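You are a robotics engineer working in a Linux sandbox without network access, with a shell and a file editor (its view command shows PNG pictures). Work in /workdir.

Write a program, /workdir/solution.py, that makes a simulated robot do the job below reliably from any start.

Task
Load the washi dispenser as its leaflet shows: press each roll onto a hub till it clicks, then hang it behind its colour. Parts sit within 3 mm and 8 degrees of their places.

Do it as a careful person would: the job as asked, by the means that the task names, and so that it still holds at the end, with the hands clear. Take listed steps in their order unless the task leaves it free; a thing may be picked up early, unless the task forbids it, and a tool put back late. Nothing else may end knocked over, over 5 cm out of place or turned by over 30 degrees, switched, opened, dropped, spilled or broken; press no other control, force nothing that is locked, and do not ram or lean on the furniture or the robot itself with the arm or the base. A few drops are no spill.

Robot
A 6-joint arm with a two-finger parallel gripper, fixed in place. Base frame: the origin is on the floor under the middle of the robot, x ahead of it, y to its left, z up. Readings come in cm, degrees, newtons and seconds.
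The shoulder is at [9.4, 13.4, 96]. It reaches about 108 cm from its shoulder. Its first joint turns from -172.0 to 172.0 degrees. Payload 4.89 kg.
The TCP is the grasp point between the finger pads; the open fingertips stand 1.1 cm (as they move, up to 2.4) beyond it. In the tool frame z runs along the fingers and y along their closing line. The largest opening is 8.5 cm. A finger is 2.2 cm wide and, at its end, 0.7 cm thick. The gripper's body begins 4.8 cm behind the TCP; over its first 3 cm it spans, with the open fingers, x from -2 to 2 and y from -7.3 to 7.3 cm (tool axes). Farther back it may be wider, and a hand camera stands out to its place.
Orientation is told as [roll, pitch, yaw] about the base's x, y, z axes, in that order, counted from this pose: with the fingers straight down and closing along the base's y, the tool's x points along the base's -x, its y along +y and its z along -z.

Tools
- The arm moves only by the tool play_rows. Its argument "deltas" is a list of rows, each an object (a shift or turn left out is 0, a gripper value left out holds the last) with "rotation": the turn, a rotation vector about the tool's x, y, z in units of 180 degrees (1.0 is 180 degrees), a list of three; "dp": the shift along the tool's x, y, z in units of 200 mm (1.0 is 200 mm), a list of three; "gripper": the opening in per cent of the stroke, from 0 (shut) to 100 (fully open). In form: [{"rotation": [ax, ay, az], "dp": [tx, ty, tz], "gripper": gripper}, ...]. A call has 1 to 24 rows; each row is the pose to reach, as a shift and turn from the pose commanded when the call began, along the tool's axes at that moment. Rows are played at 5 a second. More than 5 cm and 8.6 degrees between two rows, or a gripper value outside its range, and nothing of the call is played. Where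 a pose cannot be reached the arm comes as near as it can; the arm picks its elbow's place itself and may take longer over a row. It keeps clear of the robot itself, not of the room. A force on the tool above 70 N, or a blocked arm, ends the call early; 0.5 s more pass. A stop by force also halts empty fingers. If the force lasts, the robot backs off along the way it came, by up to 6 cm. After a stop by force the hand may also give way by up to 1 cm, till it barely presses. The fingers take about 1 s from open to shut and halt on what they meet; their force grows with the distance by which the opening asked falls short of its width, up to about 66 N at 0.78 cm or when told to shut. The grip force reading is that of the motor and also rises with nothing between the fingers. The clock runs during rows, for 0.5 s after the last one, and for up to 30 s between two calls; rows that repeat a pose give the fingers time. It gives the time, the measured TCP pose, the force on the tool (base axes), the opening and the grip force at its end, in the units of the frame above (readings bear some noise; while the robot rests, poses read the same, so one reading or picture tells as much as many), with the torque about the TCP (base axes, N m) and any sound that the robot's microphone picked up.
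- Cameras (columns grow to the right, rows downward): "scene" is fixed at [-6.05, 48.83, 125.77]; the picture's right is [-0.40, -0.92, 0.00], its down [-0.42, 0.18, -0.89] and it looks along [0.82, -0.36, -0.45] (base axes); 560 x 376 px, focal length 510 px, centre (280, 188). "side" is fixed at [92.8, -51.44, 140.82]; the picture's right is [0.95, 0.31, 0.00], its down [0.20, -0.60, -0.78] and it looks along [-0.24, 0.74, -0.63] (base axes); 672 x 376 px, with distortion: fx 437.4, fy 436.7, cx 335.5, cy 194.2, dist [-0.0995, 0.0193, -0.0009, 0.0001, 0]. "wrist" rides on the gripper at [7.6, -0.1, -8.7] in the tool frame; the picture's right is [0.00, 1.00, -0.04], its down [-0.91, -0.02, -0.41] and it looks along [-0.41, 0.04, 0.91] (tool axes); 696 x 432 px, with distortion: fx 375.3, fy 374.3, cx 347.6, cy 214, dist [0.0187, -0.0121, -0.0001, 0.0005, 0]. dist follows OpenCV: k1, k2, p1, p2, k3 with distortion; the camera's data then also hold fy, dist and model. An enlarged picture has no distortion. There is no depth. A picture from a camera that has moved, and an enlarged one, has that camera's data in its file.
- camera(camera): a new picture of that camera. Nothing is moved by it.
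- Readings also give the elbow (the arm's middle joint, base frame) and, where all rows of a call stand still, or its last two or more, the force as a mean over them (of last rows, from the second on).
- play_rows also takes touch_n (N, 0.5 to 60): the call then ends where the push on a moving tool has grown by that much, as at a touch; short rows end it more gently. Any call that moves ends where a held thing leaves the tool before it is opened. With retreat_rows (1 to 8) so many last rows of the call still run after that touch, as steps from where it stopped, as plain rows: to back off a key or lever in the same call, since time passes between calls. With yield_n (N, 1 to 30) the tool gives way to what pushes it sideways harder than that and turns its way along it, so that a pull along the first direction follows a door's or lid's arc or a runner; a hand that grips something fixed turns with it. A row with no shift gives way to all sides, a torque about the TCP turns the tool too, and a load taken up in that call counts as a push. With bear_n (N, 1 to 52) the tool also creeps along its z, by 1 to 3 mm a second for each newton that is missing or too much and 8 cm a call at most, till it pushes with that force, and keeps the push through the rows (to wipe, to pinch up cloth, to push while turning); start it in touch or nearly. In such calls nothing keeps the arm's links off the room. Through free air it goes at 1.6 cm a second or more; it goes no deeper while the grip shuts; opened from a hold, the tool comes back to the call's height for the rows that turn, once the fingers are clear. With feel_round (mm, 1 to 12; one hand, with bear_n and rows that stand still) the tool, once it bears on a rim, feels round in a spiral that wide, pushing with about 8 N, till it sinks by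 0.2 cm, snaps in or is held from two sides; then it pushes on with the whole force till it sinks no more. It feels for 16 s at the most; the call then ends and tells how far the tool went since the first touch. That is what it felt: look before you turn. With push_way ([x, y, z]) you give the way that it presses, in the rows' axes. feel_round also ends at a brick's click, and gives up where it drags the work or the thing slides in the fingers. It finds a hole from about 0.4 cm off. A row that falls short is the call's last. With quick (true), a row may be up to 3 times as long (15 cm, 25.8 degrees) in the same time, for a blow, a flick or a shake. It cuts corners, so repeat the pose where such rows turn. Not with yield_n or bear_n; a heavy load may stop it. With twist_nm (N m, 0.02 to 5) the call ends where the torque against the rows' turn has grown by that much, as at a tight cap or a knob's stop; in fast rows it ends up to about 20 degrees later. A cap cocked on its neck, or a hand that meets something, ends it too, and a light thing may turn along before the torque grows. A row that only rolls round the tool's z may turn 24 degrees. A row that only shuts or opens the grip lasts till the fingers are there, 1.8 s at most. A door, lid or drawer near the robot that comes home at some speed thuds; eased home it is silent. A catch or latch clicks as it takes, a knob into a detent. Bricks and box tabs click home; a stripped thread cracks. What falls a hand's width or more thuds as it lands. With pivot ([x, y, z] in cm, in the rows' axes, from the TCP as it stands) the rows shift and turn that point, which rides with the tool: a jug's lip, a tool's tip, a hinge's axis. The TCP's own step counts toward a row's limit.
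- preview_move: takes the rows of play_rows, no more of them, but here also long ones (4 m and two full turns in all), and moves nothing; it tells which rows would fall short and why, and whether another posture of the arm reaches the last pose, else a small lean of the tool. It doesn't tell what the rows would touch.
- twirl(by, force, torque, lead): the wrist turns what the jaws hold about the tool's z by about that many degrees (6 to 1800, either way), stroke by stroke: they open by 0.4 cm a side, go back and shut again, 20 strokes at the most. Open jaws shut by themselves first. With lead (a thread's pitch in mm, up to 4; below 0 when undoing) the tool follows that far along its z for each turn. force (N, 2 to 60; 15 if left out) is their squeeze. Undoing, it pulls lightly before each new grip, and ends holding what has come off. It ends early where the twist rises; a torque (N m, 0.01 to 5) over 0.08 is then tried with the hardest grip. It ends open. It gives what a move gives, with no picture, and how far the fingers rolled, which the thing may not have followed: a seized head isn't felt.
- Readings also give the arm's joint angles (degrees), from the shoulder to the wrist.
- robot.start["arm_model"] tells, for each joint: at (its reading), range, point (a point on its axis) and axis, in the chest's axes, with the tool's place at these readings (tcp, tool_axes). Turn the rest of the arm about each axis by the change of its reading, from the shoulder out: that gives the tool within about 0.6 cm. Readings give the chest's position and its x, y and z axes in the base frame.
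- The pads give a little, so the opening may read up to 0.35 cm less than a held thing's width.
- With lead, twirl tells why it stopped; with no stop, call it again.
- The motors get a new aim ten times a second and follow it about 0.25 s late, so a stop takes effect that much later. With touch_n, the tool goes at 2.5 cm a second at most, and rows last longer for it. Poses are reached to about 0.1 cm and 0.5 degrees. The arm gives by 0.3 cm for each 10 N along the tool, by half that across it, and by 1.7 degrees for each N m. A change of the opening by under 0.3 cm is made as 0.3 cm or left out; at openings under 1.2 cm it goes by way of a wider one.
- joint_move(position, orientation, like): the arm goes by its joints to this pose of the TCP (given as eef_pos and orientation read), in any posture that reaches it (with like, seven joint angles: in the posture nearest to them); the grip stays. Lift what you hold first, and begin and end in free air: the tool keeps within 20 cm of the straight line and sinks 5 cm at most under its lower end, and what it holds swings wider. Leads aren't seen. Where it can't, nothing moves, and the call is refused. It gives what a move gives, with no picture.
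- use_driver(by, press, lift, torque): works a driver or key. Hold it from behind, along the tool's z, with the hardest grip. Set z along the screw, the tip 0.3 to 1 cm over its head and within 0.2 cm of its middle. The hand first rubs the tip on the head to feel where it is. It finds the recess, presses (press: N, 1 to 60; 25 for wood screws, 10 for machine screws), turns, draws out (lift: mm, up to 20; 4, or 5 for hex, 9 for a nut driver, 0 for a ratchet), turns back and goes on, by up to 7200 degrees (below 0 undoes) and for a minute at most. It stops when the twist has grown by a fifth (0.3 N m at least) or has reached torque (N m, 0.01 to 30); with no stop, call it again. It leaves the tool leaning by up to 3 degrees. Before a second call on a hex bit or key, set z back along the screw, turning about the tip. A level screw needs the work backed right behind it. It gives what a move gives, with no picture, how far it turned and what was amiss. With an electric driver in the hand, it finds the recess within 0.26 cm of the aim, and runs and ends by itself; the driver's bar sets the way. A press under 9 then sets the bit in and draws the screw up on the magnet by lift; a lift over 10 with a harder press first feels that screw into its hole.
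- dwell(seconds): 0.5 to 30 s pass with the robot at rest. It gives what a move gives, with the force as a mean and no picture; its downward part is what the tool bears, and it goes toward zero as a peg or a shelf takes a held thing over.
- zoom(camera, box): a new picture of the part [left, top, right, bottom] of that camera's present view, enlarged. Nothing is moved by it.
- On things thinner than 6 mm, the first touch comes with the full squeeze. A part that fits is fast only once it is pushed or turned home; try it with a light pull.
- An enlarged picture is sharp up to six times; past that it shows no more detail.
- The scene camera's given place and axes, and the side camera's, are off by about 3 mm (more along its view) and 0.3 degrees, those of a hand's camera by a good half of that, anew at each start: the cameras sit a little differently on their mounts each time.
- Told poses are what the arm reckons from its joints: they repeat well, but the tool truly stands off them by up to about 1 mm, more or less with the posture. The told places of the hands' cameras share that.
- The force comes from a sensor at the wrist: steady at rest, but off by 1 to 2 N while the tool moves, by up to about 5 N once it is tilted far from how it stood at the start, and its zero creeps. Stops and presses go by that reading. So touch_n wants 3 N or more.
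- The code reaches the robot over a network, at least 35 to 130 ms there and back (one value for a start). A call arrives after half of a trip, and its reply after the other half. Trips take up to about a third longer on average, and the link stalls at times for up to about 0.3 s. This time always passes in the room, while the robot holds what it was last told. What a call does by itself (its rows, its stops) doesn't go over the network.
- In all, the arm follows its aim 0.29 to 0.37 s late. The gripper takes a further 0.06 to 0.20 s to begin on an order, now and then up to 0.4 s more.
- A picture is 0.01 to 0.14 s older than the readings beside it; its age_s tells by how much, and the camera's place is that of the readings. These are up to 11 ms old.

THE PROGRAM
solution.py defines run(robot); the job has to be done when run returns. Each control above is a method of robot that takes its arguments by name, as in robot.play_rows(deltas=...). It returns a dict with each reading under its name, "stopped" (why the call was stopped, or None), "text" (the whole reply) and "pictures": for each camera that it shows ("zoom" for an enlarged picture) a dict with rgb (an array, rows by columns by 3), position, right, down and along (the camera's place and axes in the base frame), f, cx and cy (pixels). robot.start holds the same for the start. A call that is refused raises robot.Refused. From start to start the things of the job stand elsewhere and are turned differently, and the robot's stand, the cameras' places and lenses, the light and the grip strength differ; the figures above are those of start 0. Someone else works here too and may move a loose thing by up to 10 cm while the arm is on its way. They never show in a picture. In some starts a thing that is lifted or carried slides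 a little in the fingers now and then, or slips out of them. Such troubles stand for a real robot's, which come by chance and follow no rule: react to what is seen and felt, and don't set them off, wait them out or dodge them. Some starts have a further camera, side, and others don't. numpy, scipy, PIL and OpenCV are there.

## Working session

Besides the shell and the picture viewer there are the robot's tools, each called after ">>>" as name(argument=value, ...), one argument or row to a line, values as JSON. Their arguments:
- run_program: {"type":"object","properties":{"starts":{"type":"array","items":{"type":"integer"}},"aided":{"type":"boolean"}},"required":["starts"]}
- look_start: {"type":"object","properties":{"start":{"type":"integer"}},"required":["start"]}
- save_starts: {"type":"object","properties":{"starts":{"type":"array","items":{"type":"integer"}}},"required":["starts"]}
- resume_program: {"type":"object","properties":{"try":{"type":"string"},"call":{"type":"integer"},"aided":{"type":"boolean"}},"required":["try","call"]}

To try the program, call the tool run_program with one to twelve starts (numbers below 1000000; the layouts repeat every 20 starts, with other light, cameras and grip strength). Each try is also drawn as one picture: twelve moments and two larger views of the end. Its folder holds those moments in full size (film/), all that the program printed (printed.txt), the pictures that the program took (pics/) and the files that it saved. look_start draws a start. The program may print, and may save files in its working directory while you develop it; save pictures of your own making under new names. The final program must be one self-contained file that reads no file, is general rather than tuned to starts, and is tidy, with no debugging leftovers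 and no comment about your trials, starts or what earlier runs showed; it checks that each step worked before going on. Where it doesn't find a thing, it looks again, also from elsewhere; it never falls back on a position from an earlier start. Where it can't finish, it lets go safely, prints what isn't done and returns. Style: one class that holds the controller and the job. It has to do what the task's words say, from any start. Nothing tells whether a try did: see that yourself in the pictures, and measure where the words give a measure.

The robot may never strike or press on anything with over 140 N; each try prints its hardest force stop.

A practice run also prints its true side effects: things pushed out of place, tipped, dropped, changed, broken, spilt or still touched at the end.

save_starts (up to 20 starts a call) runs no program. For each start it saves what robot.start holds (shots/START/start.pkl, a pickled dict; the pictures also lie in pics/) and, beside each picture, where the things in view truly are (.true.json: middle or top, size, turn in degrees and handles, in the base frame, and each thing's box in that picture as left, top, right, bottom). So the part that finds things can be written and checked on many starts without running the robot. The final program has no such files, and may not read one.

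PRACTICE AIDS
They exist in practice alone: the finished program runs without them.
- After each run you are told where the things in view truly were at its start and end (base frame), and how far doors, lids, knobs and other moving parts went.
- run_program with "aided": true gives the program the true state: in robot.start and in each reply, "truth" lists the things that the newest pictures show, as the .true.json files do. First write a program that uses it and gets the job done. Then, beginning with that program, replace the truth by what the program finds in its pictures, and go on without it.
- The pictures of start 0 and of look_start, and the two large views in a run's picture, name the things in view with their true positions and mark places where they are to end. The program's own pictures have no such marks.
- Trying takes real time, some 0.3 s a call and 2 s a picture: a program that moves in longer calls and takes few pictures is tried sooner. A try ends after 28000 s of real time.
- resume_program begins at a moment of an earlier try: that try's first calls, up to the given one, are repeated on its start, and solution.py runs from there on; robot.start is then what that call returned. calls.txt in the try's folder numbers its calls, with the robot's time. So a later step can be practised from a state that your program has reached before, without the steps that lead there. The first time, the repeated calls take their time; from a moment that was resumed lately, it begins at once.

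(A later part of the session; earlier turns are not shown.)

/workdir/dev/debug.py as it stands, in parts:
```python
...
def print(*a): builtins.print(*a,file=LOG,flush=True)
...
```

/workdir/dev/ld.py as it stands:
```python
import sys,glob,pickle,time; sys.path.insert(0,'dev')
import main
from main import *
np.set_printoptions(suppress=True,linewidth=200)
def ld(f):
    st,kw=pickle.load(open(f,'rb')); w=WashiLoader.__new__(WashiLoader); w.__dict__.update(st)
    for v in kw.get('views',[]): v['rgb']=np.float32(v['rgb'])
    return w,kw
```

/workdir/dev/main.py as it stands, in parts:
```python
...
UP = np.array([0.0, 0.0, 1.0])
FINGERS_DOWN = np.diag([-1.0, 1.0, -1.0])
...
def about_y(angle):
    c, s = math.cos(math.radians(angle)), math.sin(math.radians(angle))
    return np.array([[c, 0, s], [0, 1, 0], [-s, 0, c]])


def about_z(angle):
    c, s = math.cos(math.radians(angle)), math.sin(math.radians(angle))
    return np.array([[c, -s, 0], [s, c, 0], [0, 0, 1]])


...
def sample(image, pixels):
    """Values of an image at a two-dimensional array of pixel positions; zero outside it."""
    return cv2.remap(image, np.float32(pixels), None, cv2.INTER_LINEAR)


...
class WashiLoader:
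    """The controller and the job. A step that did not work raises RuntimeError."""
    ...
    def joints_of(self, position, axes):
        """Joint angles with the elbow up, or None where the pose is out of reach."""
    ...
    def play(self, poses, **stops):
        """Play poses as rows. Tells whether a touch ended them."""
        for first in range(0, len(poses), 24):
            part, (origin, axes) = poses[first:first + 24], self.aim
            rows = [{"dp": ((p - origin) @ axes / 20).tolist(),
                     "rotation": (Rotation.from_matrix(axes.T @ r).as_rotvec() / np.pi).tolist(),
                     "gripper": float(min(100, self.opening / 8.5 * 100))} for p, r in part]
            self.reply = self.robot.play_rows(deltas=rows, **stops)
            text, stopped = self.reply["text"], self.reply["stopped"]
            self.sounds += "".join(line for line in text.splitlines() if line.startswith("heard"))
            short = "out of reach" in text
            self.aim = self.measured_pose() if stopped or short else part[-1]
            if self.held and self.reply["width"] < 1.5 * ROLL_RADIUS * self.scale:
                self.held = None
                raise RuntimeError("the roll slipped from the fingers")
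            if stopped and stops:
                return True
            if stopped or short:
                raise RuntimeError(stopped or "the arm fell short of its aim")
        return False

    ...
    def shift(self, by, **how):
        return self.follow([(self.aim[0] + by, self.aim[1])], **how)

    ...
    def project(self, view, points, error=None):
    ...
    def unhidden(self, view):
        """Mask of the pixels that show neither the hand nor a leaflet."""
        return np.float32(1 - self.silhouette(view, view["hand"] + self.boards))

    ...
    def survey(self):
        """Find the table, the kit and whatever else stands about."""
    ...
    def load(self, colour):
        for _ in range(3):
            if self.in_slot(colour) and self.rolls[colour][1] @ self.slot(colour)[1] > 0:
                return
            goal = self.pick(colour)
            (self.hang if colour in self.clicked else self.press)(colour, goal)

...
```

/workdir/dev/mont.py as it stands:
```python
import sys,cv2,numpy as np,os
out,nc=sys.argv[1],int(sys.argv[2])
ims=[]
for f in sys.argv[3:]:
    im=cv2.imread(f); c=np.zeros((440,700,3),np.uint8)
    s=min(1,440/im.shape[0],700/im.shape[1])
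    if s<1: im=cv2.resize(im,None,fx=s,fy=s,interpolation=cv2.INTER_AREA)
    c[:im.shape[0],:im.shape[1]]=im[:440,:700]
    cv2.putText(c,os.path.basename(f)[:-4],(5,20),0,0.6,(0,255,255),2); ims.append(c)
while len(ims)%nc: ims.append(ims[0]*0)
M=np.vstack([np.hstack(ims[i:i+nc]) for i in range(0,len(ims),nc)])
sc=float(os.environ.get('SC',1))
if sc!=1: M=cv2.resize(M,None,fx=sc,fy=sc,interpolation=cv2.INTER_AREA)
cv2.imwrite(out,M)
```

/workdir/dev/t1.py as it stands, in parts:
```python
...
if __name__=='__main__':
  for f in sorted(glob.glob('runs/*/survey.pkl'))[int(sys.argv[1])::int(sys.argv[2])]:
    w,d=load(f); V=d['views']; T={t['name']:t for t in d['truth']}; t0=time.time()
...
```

```bash
cd /workdir && for s in 3 7 14 11 0 1 4 5; do echo == $s; grep -v '^  d0[1-7] disp' runs/011_start$s/log.txt | grep -v '^ *[~^]*$' | grep -v '^  File\|^    [a-z(]' | cut -c1-170 | (grep calib; true) ; grep -v '^ *[~^]*$' runs/011_start$s/log.txt | grep -v '^  File\|^    [a-z(]' | cut -c1-170 | tail -8; done
```

```text
== 3
calib True 0.99 disp [78.55, 12.94, 76.13, -7.71] s 0.9660 table 72.88 lens [0.1, -0.04, -0.42, -0.18, 0.14, -0.07] true ([72.8, 78.1], [13.5, 9.4, 5.2], -8.0)
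PICK orange #88 t150
  d15 roll orange  1.0 ([93.03, 7.73, 73.59], 'd', [0.08, 0.07, 0.0], '0.0') true [93.0, 7.8, 73.5]
  in hand [[-0.01, 0.0, 1.66], [0.0, -0.0, -1.0]] w 4.56
  d16 roll orange loose 0.99 ([54.91, 21.49, 87.46], 'd', [0.06, 0.02, 0.03], '0.3') true [54.8, 21.5, 87.4]
  d17 hub 0.98 ([54.78, 21.42, 74.59], [-0.01, 0.05, -0.0])
   #101 t172 [] stopped in row 7: TOUCH; F [0.1, -0.2, -0.3] w 4.56
  lowered: off [-0.0, -0.08, 2.99] F [0.5, -0.4, -0.2]
RuntimeError: the roll didn't come to rest in its place
== 7
calib True 0.99 disp [78.74, -16.78, 75.79, 36.53] s 0.9659 table 72.54 lens [-0.08, 0.16, 0.13, 0.1, 0.02, -0.11] true ([72.6, 77.8], [13.5, 9.4, 5.2], 36.0)
PICK orange #88 t154
  d15 roll orange  0.99 ([87.6, -32.32, 73.25], 'd', [0.22, -0.17, 0.0], '0.0') true [87.6, -32.4, 73.3]
  in hand [[0.08, 0.0, 1.74], [-0.0, 0.0, -1.0]] w 4.51
  d16 roll orange loose 0.95 ([58.41, 2.25, 87.82], 'd', [0.01, -0.01, 0.79], '0.4') true [58.4, 2.2, 87.8]
  d17 hub 1.0 ([58.48, 2.32, 74.25], [0.08, 0.08, -0.0])
   #102 t179 [] stopped in row 4: TOUCH; F [-0.2, -0.2, 0.2] w 4.45
  lowered: off [-0.05, 0.03, 3.0] F [0.6, -0.6, -0.8]
RuntimeError: the roll didn't come to rest in its place
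== 14
calib True 1.0 disp [71.71, -18.78, 76.59, 47.54] s 0.9432 table 73.42 lens [-0.02, -0.04, -0.06, 0.03, -0.06, -0.01] true ([73.4, 78.5], [13.2, 9.1, 5.1], 47.0)
  d10 roll red loose 1.0 ([65.03, -18.79, 83.83], 'd', [0.05, 0.02, -0.04], '0.3') true [65.0, -18.7, 83.8]
  d11 disp 1.0 [0.02, -0.01, 0.01, -0.03]
   #81 t149 [] stopped in row 7: TOUCH; F [0.7, -1.3, 0.9] w 4.37
  lowered: off [-0.04, -0.06, 0.12] F [0.7, -1.3, 0.9]
PICK orange #83 t153
  d12 roll orange  1.0 ([95.43, -25.32, 74.11], 'd', [-0.28, -0.07, 0.0], '0.0') true [95.4, -25.3, 74.1]
ent call last):
RuntimeError: the fingers didn't close on the roll
== 11
calib True 1.0 disp [78.97, -11.69, 75.68, -14.24] s 0.9446 table 72.50 lens [-0.04, 0.17, 0.02, 0.07, -0.13, -0.05] true ([72.5, 77.6], [13.2, 9.2, 5.1], -14.0)
PICK red #50 t80
  d09 roll red  1.0 ([101.54, -23.06, 73.2], 'd', [0.01, 0.15, 0.0], '0.0') true [101.5, -23.1, 73.2]
  in hand [[-0.39, 0.0, 1.98], [0.34, -0.0, -0.94]] w 4.4
  d10 roll red loose 1.0 ([69.55, 15.96, 86.49], 'd', [0.02, 0.07, 0.03], '0.5') true [69.5, 15.9, 86.4]
  d11 hub 0.98 ([70.19, 12.3, 74.17], [0.11, 0.15, 0.0])
   #63 t110 [] stopped in row 8: TOUCH; F [-0.5, 0.4, -0.7] w 4.4
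  lowered: off [0.06, -0.01, 3.03] F [-0.4, 0.5, -1.3]
RuntimeError: the roll didn't come to rest in its place
== 0
calib True 0.97 disp [70.7, 21.61, 76.59, -117.16] s 0.9591 table 73.37 lens [-0.09, 0.27, 0.03, 0.0, 0.08, -0.12] true ([73.4, 78.5], [13.4, 9.3, 5.2], -117.0)
  lowered: off [0.01, 0.03, 0.15] F [-0.2, -0.1, 0.8]
   #68 t116 ['heard: snap']  F [-1.6, -1.0, 16.6] w 4.45
PICK red #71 t122
  d12 roll red  1.0 ([52.71, 28.89, 75.95], 'd', [-0.07, 0.04, 0.0], '0.0') true [52.7, 28.8, 75.9]
  in hand [[-0.88, -0.0, 1.28], [0.91, -0.0, -0.42]] w 4.48
  d13 roll red loose 0.37 None true [77.2, 23.2, 83.8]
Traceback (most recent call last):
RuntimeError: can't make out the roll in the fingers
== 1
calib True 1.0 disp [66.23, -20.93, 76.45, -58.8] s 0.9661 table 73.20 lens [-0.07, 0.05, -0.18, 0.02, 0.37, -0.03] true ([73.2, 78.5], [13.5, 9.4, 5.2], -59.0)
PICK red #50 t80
  d09 roll red  0.98 ([83.34, -29.02, 73.91], 'd', [0.07, -0.17, 0.0], '0.0') true [83.4, -29.0, 73.9]
  in hand [[-0.02, 0.0, 1.75], [0.0, 0.0, -1.0]] w 4.52
  d10 roll red loose 1.0 ([45.64, -12.17, 87.76], 'd', [-0.04, -0.05, 0.02], '0.2') true [45.7, -12.1, 87.8]
  d11 hub 1.0 ([45.74, -12.14, 74.91], [0.06, -0.06, 0.0])
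   #63 t109 [] stopped in row 7: TOUCH; F [0.4, 0.3, -0.2] w 4.52
  lowered: off [0.04, 0.0, 3.01] F [0.5, -0.4, -0.8]
RuntimeError: the roll didn't come to rest in its place
== 4
   #28 t48 ["out of reach, approached as far as the arm can: row 4 (row 4: the arm would meet the robot's body; short by 2.1 cm and 2.0 degrees)"]  F [-0.1, -0.6, -0.2] w
RuntimeError: the arm fell short of its aim
== 5
calib True 1.0 disp [63.75, 30.22, 77.05, 16.91] s 0.9798 table 73.76 lens [0.09, -0.09, 0.07, 0.13, -0.0, 0.06] true ([73.8, 79.1], [13.7, 9.5, 5.3], 17.0)
  d06 disp 1.0 [-0.29, -0.27, 0.8, -0.08]
  d07 disp 1.0 [0.05, -0.35, 0.81, -0.06]
calib True 1.0 disp [63.75, 30.22, 77.05, 16.91] s 0.9798 table 73.76 lens [0.09, -0.09, 0.07, 0.13, -0.0, 0.06] true ([73.8, 79.1], [13.7, 9.5, 5.3], 17.0)
PICK red #50 t81
  d09 roll red  1.0 ([80.27, 31.17, 74.48], 'd', [-0.05, -0.01, -0.0], '0.0') true [80.3, 31.2, 74.5]
   #54 t94 [] stopped in row 9: TOUCH; F [0.2, 0.0, 1.7] w 5.73
Traceback (most recent call last):
RuntimeError: the fingers met something
```

```bash
cd /workdir && SC=0.7 python dev/mont.py dev/a.png 3 $(ls runs/011_start0/pics/*.png | tail -2) $(ls runs/011_start7/pics/*.png | tail -2) $(ls runs/011_start4/film/*.png | tail -3 | head -1) $(ls runs/011_start5/film/*.png | tail -1); ls runs/011_start4/film; grep -n "" runs/011_start4/calls.txt | tail -2
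```

```text
00_0s.png
01_6s.png
02_6s.png
03_13s.png
04_20s.png
05_20s.png
06_36s.png
07_36s.png
08_42s.png
09_48s.png
10_48s.png
11_48s.png
27:27 46.9 s camera
28:28 48.4 s play_rows
```

View /workdir/dev/a.png

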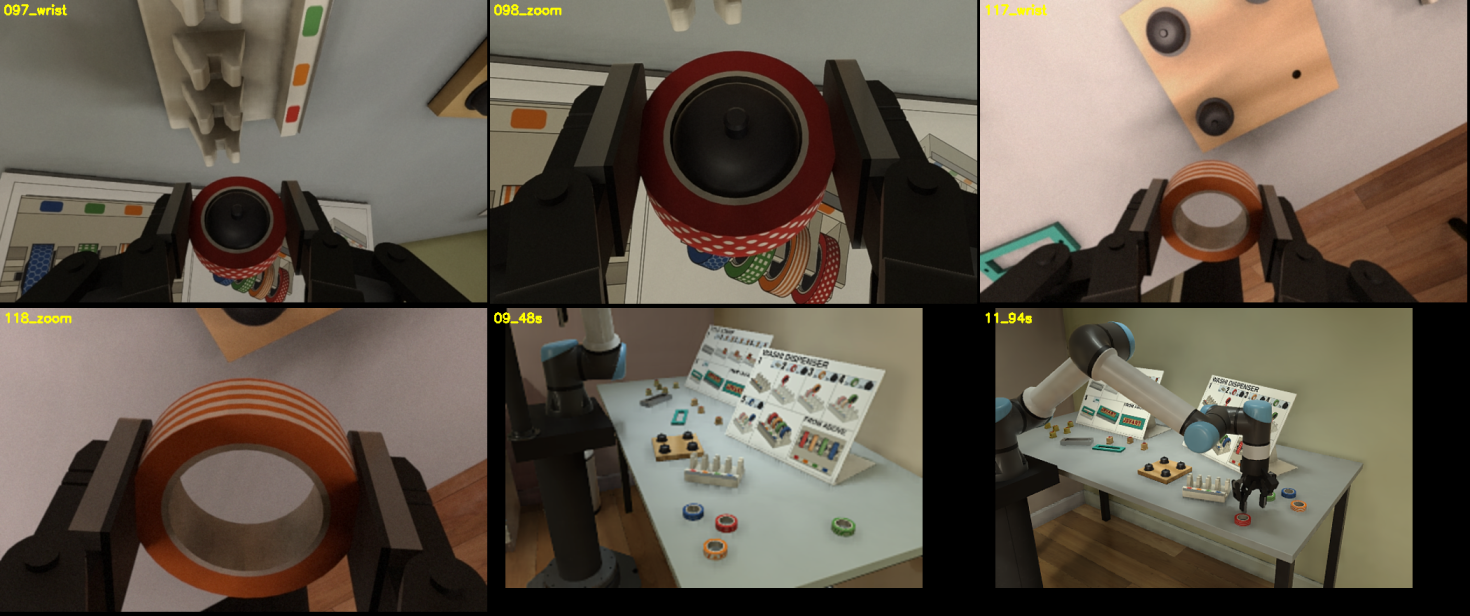

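```bash
cd /workdir && python - <<'EOF'
import pickle,numpy as np
for n in range(20):
    s=pickle.load(open(f'shots/{n}/start.pkl','rb'))
    print(n,{k:np.round(v['position']).tolist() for k,v in s['pictures'].items() if k!='wrist'},np.round(s['eef_pos']).tolist())
EOF
cat > dev/exp.py <<'EOF'

def run(robot):
    w=WashiLoader(robot)
    w.shift((115-w.aim[0][2])*UP)
    def prev(poses):
        o,a=w.aim
        rows=[{"dp":((p-o)@a/20).tolist(),"rotation":(Rotation.from_matrix(a.T@r).as_rotvec()/np.pi).tolist()} for p,r in poses]
        return robot.preview_move(deltas=rows)
    first=True
    for rad in (35,50,65,80):
      for z in (80,95,115):
        for hs in (range(-50,-160,-10),range(-50,150,10)):
            try: r=prev([(np.array([6,0,z])+about_z(h)@(rad,0,0),about_z(h)@FINGERS_DOWN) for h in hs])
            except robot.Refused as e: print(rad,z,'refused',e); continue
            if first: print(r); first=False
            print(rad,z,hs,r['text'][:170].replace('\n',' '))
EOF
cat dev/main.py dev/debug.py dev/exp.py > solution.py
```

```text
0 {'scene': [-6.0, 49.0, 126.0], 'side': [93.0, -51.0, 141.0]} [56.0, 1.0, 107.0]
1 {'scene': [-18.0, -31.0, 115.0], 'side': [90.0, -89.0, 148.0]} [43.0, -12.0, 106.0]
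2 {'scene': [-9.0, -113.0, 110.0], 'side': [-4.0, -101.0, 189.0]} [37.0, -35.0, 101.0]
3 {'scene': [1.0, 48.0, 112.0], 'side': [107.0, -45.0, 157.0]} [44.0, -20.0, 100.0]
4 {'scene': [-3.0, -133.0, 122.0], 'side': [-25.0, -19.0, 151.0]} [47.0, -28.0, 98.0]
5 {'scene': [123.0, -58.0, 132.0], 'side': [-7.0, 40.0, 141.0]} [57.0, 26.0, 107.0]
6 {'scene': [125.0, -59.0, 116.0], 'side': [150.0, -107.0, 179.0]} [53.0, 13.0, 104.0]
7 {'scene': [99.0, -92.0, 110.0], 'side': [70.0, -105.0, 169.0]} [40.0, -23.0, 97.0]
8 {'scene': [80.0, -79.0, 103.0], 'side': [74.0, -81.0, 174.0]} [51.0, 27.0, 100.0]
9 {'scene': [-41.0, 55.0, 115.0], 'side': [82.0, -57.0, 138.0]} [51.0, 24.0, 99.0]
10 {'scene': [119.0, -55.0, 109.0], 'side': [150.0, -96.0, 179.0]} [42.0, 28.0, 101.0]
11 {'scene': [84.0, -121.0, 118.0], 'side': [55.0, -175.0, 210.0]} [55.0, 11.0, 98.0]
12 {'scene': [-5.0, 58.0, 105.0], 'side': [58.0, -57.0, 150.0]} [53.0, 33.0, 107.0]
13 {'scene': [102.0, -60.0, 124.0], 'side': [107.0, -92.0, 211.0]} [28.0, 39.0, 108.0]
14 {'scene': [66.0, -104.0, 105.0], 'side': [64.0, -159.0, 172.0]} [53.0, 19.0, 102.0]
15 {'scene': [150.0, -90.0, 124.0], 'side': [91.0, -80.0, 191.0]} [56.0, 3.0, 101.0]
16 {'scene': [123.0, -84.0, 108.0], 'side': [73.0, -83.0, 151.0]} [53.0, -12.0, 104.0]
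17 {'scene': [89.0, -82.0, 105.0], 'side': [102.0, -85.0, 170.0]} [44.0, -26.0, 98.0]
18 {'scene': [35.0, -125.0, 134.0], 'side': [35.0, -58.0, 163.0]} [50.0, 26.0, 99.0]
19 {'scene': [18.0, -119.0, 120.0], 'side': [49.0, -70.0, 154.0]} [62.0, -11.0, 100.0]
```

>>> run_program(
  starts=[4],
  aided=true,
)

```text
start 4: the program ran to its end; ended at 4 s after 25 calls; force stops 0; side effects: none; picture: runs/012_start4/film.png
truly, at the start (base frame, cm): washi dispenser middle [35.6, -52.9, 75.8], turned -41.0 degrees; tape hub middle [29.4, -27.3, 75.8], turned 64.0 degrees; tape hub middle [37.5, -29.0, 75.8], turned -46.0 degrees; tape hub middle [27.7, -35.3, 75.8], turned 165.0 degrees; tape hub middle [35.7, -37.1, 75.8], turned -81.0 degrees; red washi roll middle [28.2, -73.4, 73.8], turned 62.0 degrees; orange washi roll middle [22.5, -79.9, 73.8], turned -150.0 degrees; green washi roll middle [49.6, -85.2, 73.8], turned 120.0 degrees; blue washi roll middle [23.6, -66.4, 73.8], turned 137.0 degrees; letter o block middle [53.7, -18.2, 74.5], turned -103.0 degrees; hub block middle [32.6, -32.2, 74.0], turned -102.0 degrees; dispenser leaflet middle [65.2, -47.3, 86.7], turned -78.0 degrees; locking collar middle [43.4, -6.4, 73.6], turned -117.0 degrees; letter r block middle [53.0, -4.3, 74.4], turned -101.0 degrees; letter v block middle [54.3, 5.6, 74.5], turned -95.0 degrees
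truly, at the end (base frame, cm): washi dispenser middle [35.6, -52.9, 75.8], turned -41.0 degrees; tape hub middle [29.4, -27.3, 75.8], turned 64.0 degrees; tape hub middle [37.5, -29.0, 75.8], turned -46.0 degrees; tape hub middle [27.7, -35.3, 75.8], turned 165.0 degrees; tape hub middle [35.7, -37.1, 75.8], turned -81.0 degrees; red washi roll middle [28.2, -73.4, 73.8], turned 62.0 degrees; orange washi roll middle [22.5, -79.9, 73.8], turned -150.0 degrees; green washi roll middle [49.6, -85.2, 73.8], turned 120.0 degrees; blue washi roll middle [23.6, -66.4, 73.8], turned 137.0 degrees; letter o block middle [53.7, -18.2, 74.5], turned -103.0 degrees; dispenser leaflet middle [65.2, -47.3, 86.7], turned -78.0 degrees; hub block middle [32.6, -32.2, 74.0], turned -102.0 degrees
```

```bash
cd /workdir && cat runs/012_start4/log.txt | cut -c1-900
```

```text
{'stopped': None, 'text': "would fall short: row 5, 6, 7, 8, 9, 10, 11 (row 5: the arm would meet the robot's body; short by 3.9 cm and 6.0 degrees; no clear posture reaches the last pose from here; it does with the tool turned by [7.0, -13.0, 0.0] degrees about the base axes)", 'would fall short': "row 5, 6, 7, 8, 9, 10, 11 (row 5: the arm would meet the robot's body; short by 3.9 cm and 6.0 degrees; no clear posture reaches the last pose from here; it does with the tool turned by [7.0, -13.0, 0.0] degrees about the base axes)", 'truth': [{'name': 'washi dispenser', 'centre': [35.6, -52.9, 75.8], 'size': [14.0, 9.7, 5.4], 'yaw': -41.0, 'tilt': 0, 'foot_top_z': [73.1, 78.5]}, {'name': 'tape hub', 'centre': [29.4, -27.3, 75.8], 'size': [3.7, 3.7, 2.9], 'yaw': 64.0, 'tilt': 0, 'foot_top_z': [74.3, 77.2]}, {'name': 'tape hub', 'centre': [37.5, -29.0, 75.8], 'size': [3.7, 3.7, 2.9], 'yaw': -
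35 80 range(-50, -160, -10) would fall short: row 5, 6, 7, 8, 9, 10, 11 (row 5: the arm would meet the robot's body; short by 3.9 cm and 6.0 degrees; no clear posture reaches the last pose from here
35 80 range(-50, 150, 10) every row is in reach
35 95 range(-50, -160, -10) would fall short: row 5, 6, 7, 8, 9, 10, 11 (row 5: the arm would meet the robot's body; short by 3.1 cm and 5.0 degrees; no clear posture reaches the last pose from here
35 95 range(-50, 150, 10) would fall short: row 13, 14, 15, 16, 17, 18, 19, 20 (row 13: the arm would meet the robot's body; short by 2.2 cm and 4.0 degrees; no clear posture reaches the last pose
35 115 range(-50, -160, -10) would fall short: row 5, 6, 7, 8, 9, 10, 11 (row 5: the arm would meet the robot's body; short by 2.9 cm and 5.0 degrees; another posture of the arm reaches the last pose
35 115 range(-50, 150, 10) would fall short: row 12, 13, 14, 15, 16, 17, 18, 19, 20 (row 12: the arm would meet the robot's body; short by 2.7 cm and 4.0 degrees; another posture of the arm reaches
50 80 range(-50, -160, -10) would fall short: row 6, 7, 8, 9, 10, 11 (row 6: the arm would meet the robot's body; short by 5.7 cm and 7.0 degrees; no clear posture reaches the last pose from here)
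50 80 range(-50, 150, 10) every row is in reach
50 95 range(-50, -160, -10) would fall short: row 6, 7, 8, 9, 10, 11 (row 6: the arm would meet the robot's body; short by 0.8 cm and 1.0 degrees; another posture of the arm reaches the last pose)
50 95 range(-50, 150, 10) would fall short: row 20 (row 20: the arm would meet the robot's body; short by 1.5 cm and 2.0 degrees; no clear posture reaches the last pose from here; it does with the
50 115 range(-50, -160, -10) would fall short: row 6, 7, 8, 9, 10, 11 (row 6: the arm would meet the robot's body; short by 0.8 cm and 1.0 degrees; another posture of the arm reaches the last pose)
50 115 range(-50, 150, 10) would fall short: row 19, 20 (row 19: the arm would meet the robot's body; short by 3.1 cm and 4.0 degrees; another posture of the arm reaches the last pose)
65 80 range(-50, -160, -10) would fall short: row 7, 8, 9, 10, 11 (row 7: the arm would meet the robot's body; short by 9.6 cm and 9.0 degrees; no clear posture reaches the last pose from here)
65 80 range(-50, 150, 10) would fall short: row 20 (row 20: the arm would meet the robot's body; short by 3.8 cm and 3.0 degrees; no clear posture reaches the last pose from here; it does with the
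65 95 range(-50, -160, -10) would fall short: row 6, 7, 8, 9, 10, 11 (row 6: the arm would meet the robot's body; short by 2.7 cm and 2.0 degrees; another posture of the arm reaches the last pose)
65 95 range(-50, 150, 10) would fall short: row 20 (row 20: the arm would meet the robot's body; short by 3.1 cm and 3.0 degrees; another posture of the arm reaches the last pose)
65 115 range(-50, -160, -10) would fall short: row 6, 7, 8, 9, 10, 11 (row 6: the arm would meet the robot's body; short by 3.9 cm and 3.0 degrees; no clear posture reaches the last pose from here; i
65 115 range(-50, 150, 10) would fall short: row 20 (row 20: the arm would meet the robot's body; short by 2.7 cm and 2.0 degrees; no clear posture reaches the last pose from here; it does with the
80 80 range(-50, -160, -10) would fall short: row 11 (row 11: the arm would meet the robot's body; short by 13.7 cm and 10.0 degrees; no clear posture reaches the last pose from here)
80 80 range(-50, 150, 10) would fall short: row 20 (row 20: the arm would meet the robot's body; short by 9.2 cm and 6.0 degrees; no clear posture reaches the last pose from here; it does with the
80 95 range(-50, -160, -10) would fall short: row 8, 9, 10, 11 (row 8: the arm would meet the robot's body; short by 12.9 cm and 10.0 degrees; no clear posture reaches the last pose from here)
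80 95 range(-50, 150, 10) would fall short: row 20 (row 20: the arm would meet the robot's body; short by 8.6 cm and 6.0 degrees; no clear posture reaches the last pose from here; it does with the
80 115 range(-50, -160, -10) would fall short: row 9, 10, 11 (row 9: the arm would meet the robot's body; short by 7.6 cm and 5.0 degrees; no clear posture reaches the last pose from here)
80 115 range(-50, 150, 10) would fall short: row 20 (row 20: the arm would meet the robot's body; short by 9.2 cm and 6.0 degrees; no clear posture reaches the last pose from here; it does with the
```

```bash
cd /workdir && cat > dev/t5.py <<'EOF'
from ld import *
w,T=pickle.load(open('dev/w24.pkl','rb'))
for rad,z,h in [(35,80,-84),(35,95,-85),(35,115,-85),(50,80,-93),(50,95,-99),(50,115,-99),(65,80,-101),(65,95,-98),(65,115,-97),(80,80,-140),(80,95,-110),(80,115,-125),(35,95,66),(35,115,56),(50,95,138),(50,115,126),(65,80,137),(80,95,134)]:
    q=w.joints_of(np.array([6,0,z])+about_z(h)@(rad,0,0),about_z(h)@FINGERS_DOWN)
    S=about_z(q[0]); e=w.shoulder+S@(w.upper_arm*about_y(q[1])[:,2])
    print(rad,z,h,q.round(),'elbow',e.round(1),(e+13.8*S[:,1]).round(1))
EOF
python dev/t5.py; SC=0.6 python dev/mont.py dev/a.png 3 shots/{6,10,11,13,14,15}/pics/*side.png
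```

```text
35 80 -84 [-106.    4.  146.  151.   90.  -22.] elbow [  5.1  -3.  138.4] [ 18.3  -6.9 138.4]
35 95 -85 [-107.  -18.  134.  116.   90.  -22.] elbow [  9.9  12.2 136.5] [ 23.    8.1 136.5]
35 115 -85 [-107.  -23.  107.   84.   90.  -22.] elbow [ 11.   15.9 135.1] [ 24.2  11.7 135.1]
50 80 -93 [-109.   21.  123.  144.   90.  -16.] elbow [  1.2 -14.2 135.8] [ 14.3 -18.6 135.8]
50 95 -99 [-115.    5.  114.  119.   90.  -16.] elbow [  4.4  -3.6 138.3] [ 16.9  -9.3 138.3]
50 115 -99 [-115.   -1.   90.   89.   90.  -16.] elbow [  6.4   0.9 138.5] [ 19.   -4.8 138.5]
65 80 -101 [-113.   35.   97.  132.   90.  -12.] elbow [ -3.6 -22.7 130.6] [  9.1 -28.1 130.6]
65 95 -98 [-110.   24.   89.  113.   90.  -12.] elbow [  0.  -16.5 134.7] [ 13.  -21.2 134.7]
65 115 -97 [-109.   20.   65.   85.   90.  -12.] elbow [  1.3 -13.8 135.9] [ 14.3 -18.2 135.9]
80 80 -140 [-150.   53.   64.  117.   90.  -10.] elbow [-23.2 -17.1 121.7] [-16.2 -29.  121.7]
80 95 -110 [-120.   45.   54.  100.   90.  -10.] elbow [ -9.  -26.3 125.8] [  3.  -33.1 125.8]Traceback (most recent call last):
  File "/workdir/dev/t5.py", line 5, in <module>
    S=about_z(q[0]); e=w.shoulder+S@(w.upper_arm*about_y(q[1])[:,2])
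              ~^^^
TypeError: 'NoneType' object is not subscriptable
```

View /workdir/dev/a.png

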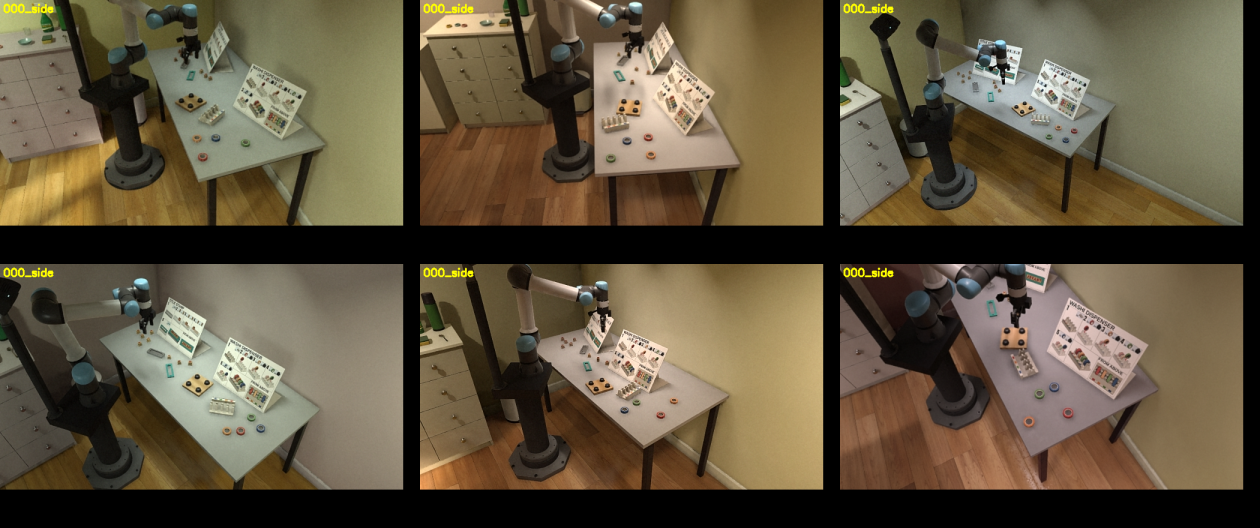

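```bash
cd /workdir && cat > dev/t6.py <<'EOF'
import sys; sys.path.insert(0,'dev')
from t1 import *
ims=[]
for f in sorted(glob.glob('runs/*/survey.pkl')):
    w,d=load(f); z=[t for t in d['truth'] if t['name']=='washi dispenser'][0]['foot_top_z'][0]
    xs=np.arange(130,-10,-0.6); ys=np.arange(85,-115,-0.6)
    P=np.stack([*np.meshgrid(xs,ys,indexing='ij'),np.full((len(xs),len(ys)),z)],-1)
    tot=0;cnt=0
    for v in d['views']:
        px=w.project(v,P); m=(sample(w.unhidden(v),px)>.99)[...,None]; tot=tot+m*np.float32(sample(v['rgb'],px)); cnt=cnt+m
    im=np.uint8(tot/np.maximum(cnt,1)); c=(int(85/.6),int(124/.6))
    for r in (60,80): cv2.circle(im,c,int(r/.6),(255,0,255),1)
    cv2.putText(im,f[14:16],(3,18),0,.6,(255,255,0),2); ims.append(im[...,::-1])
cv2.imwrite('dev/a.png',np.vstack([np.hstack(ims[i:i+5]) for i in range(0,20,5)]))
EOF
python dev/t6.py
```

```text
(no output)
```

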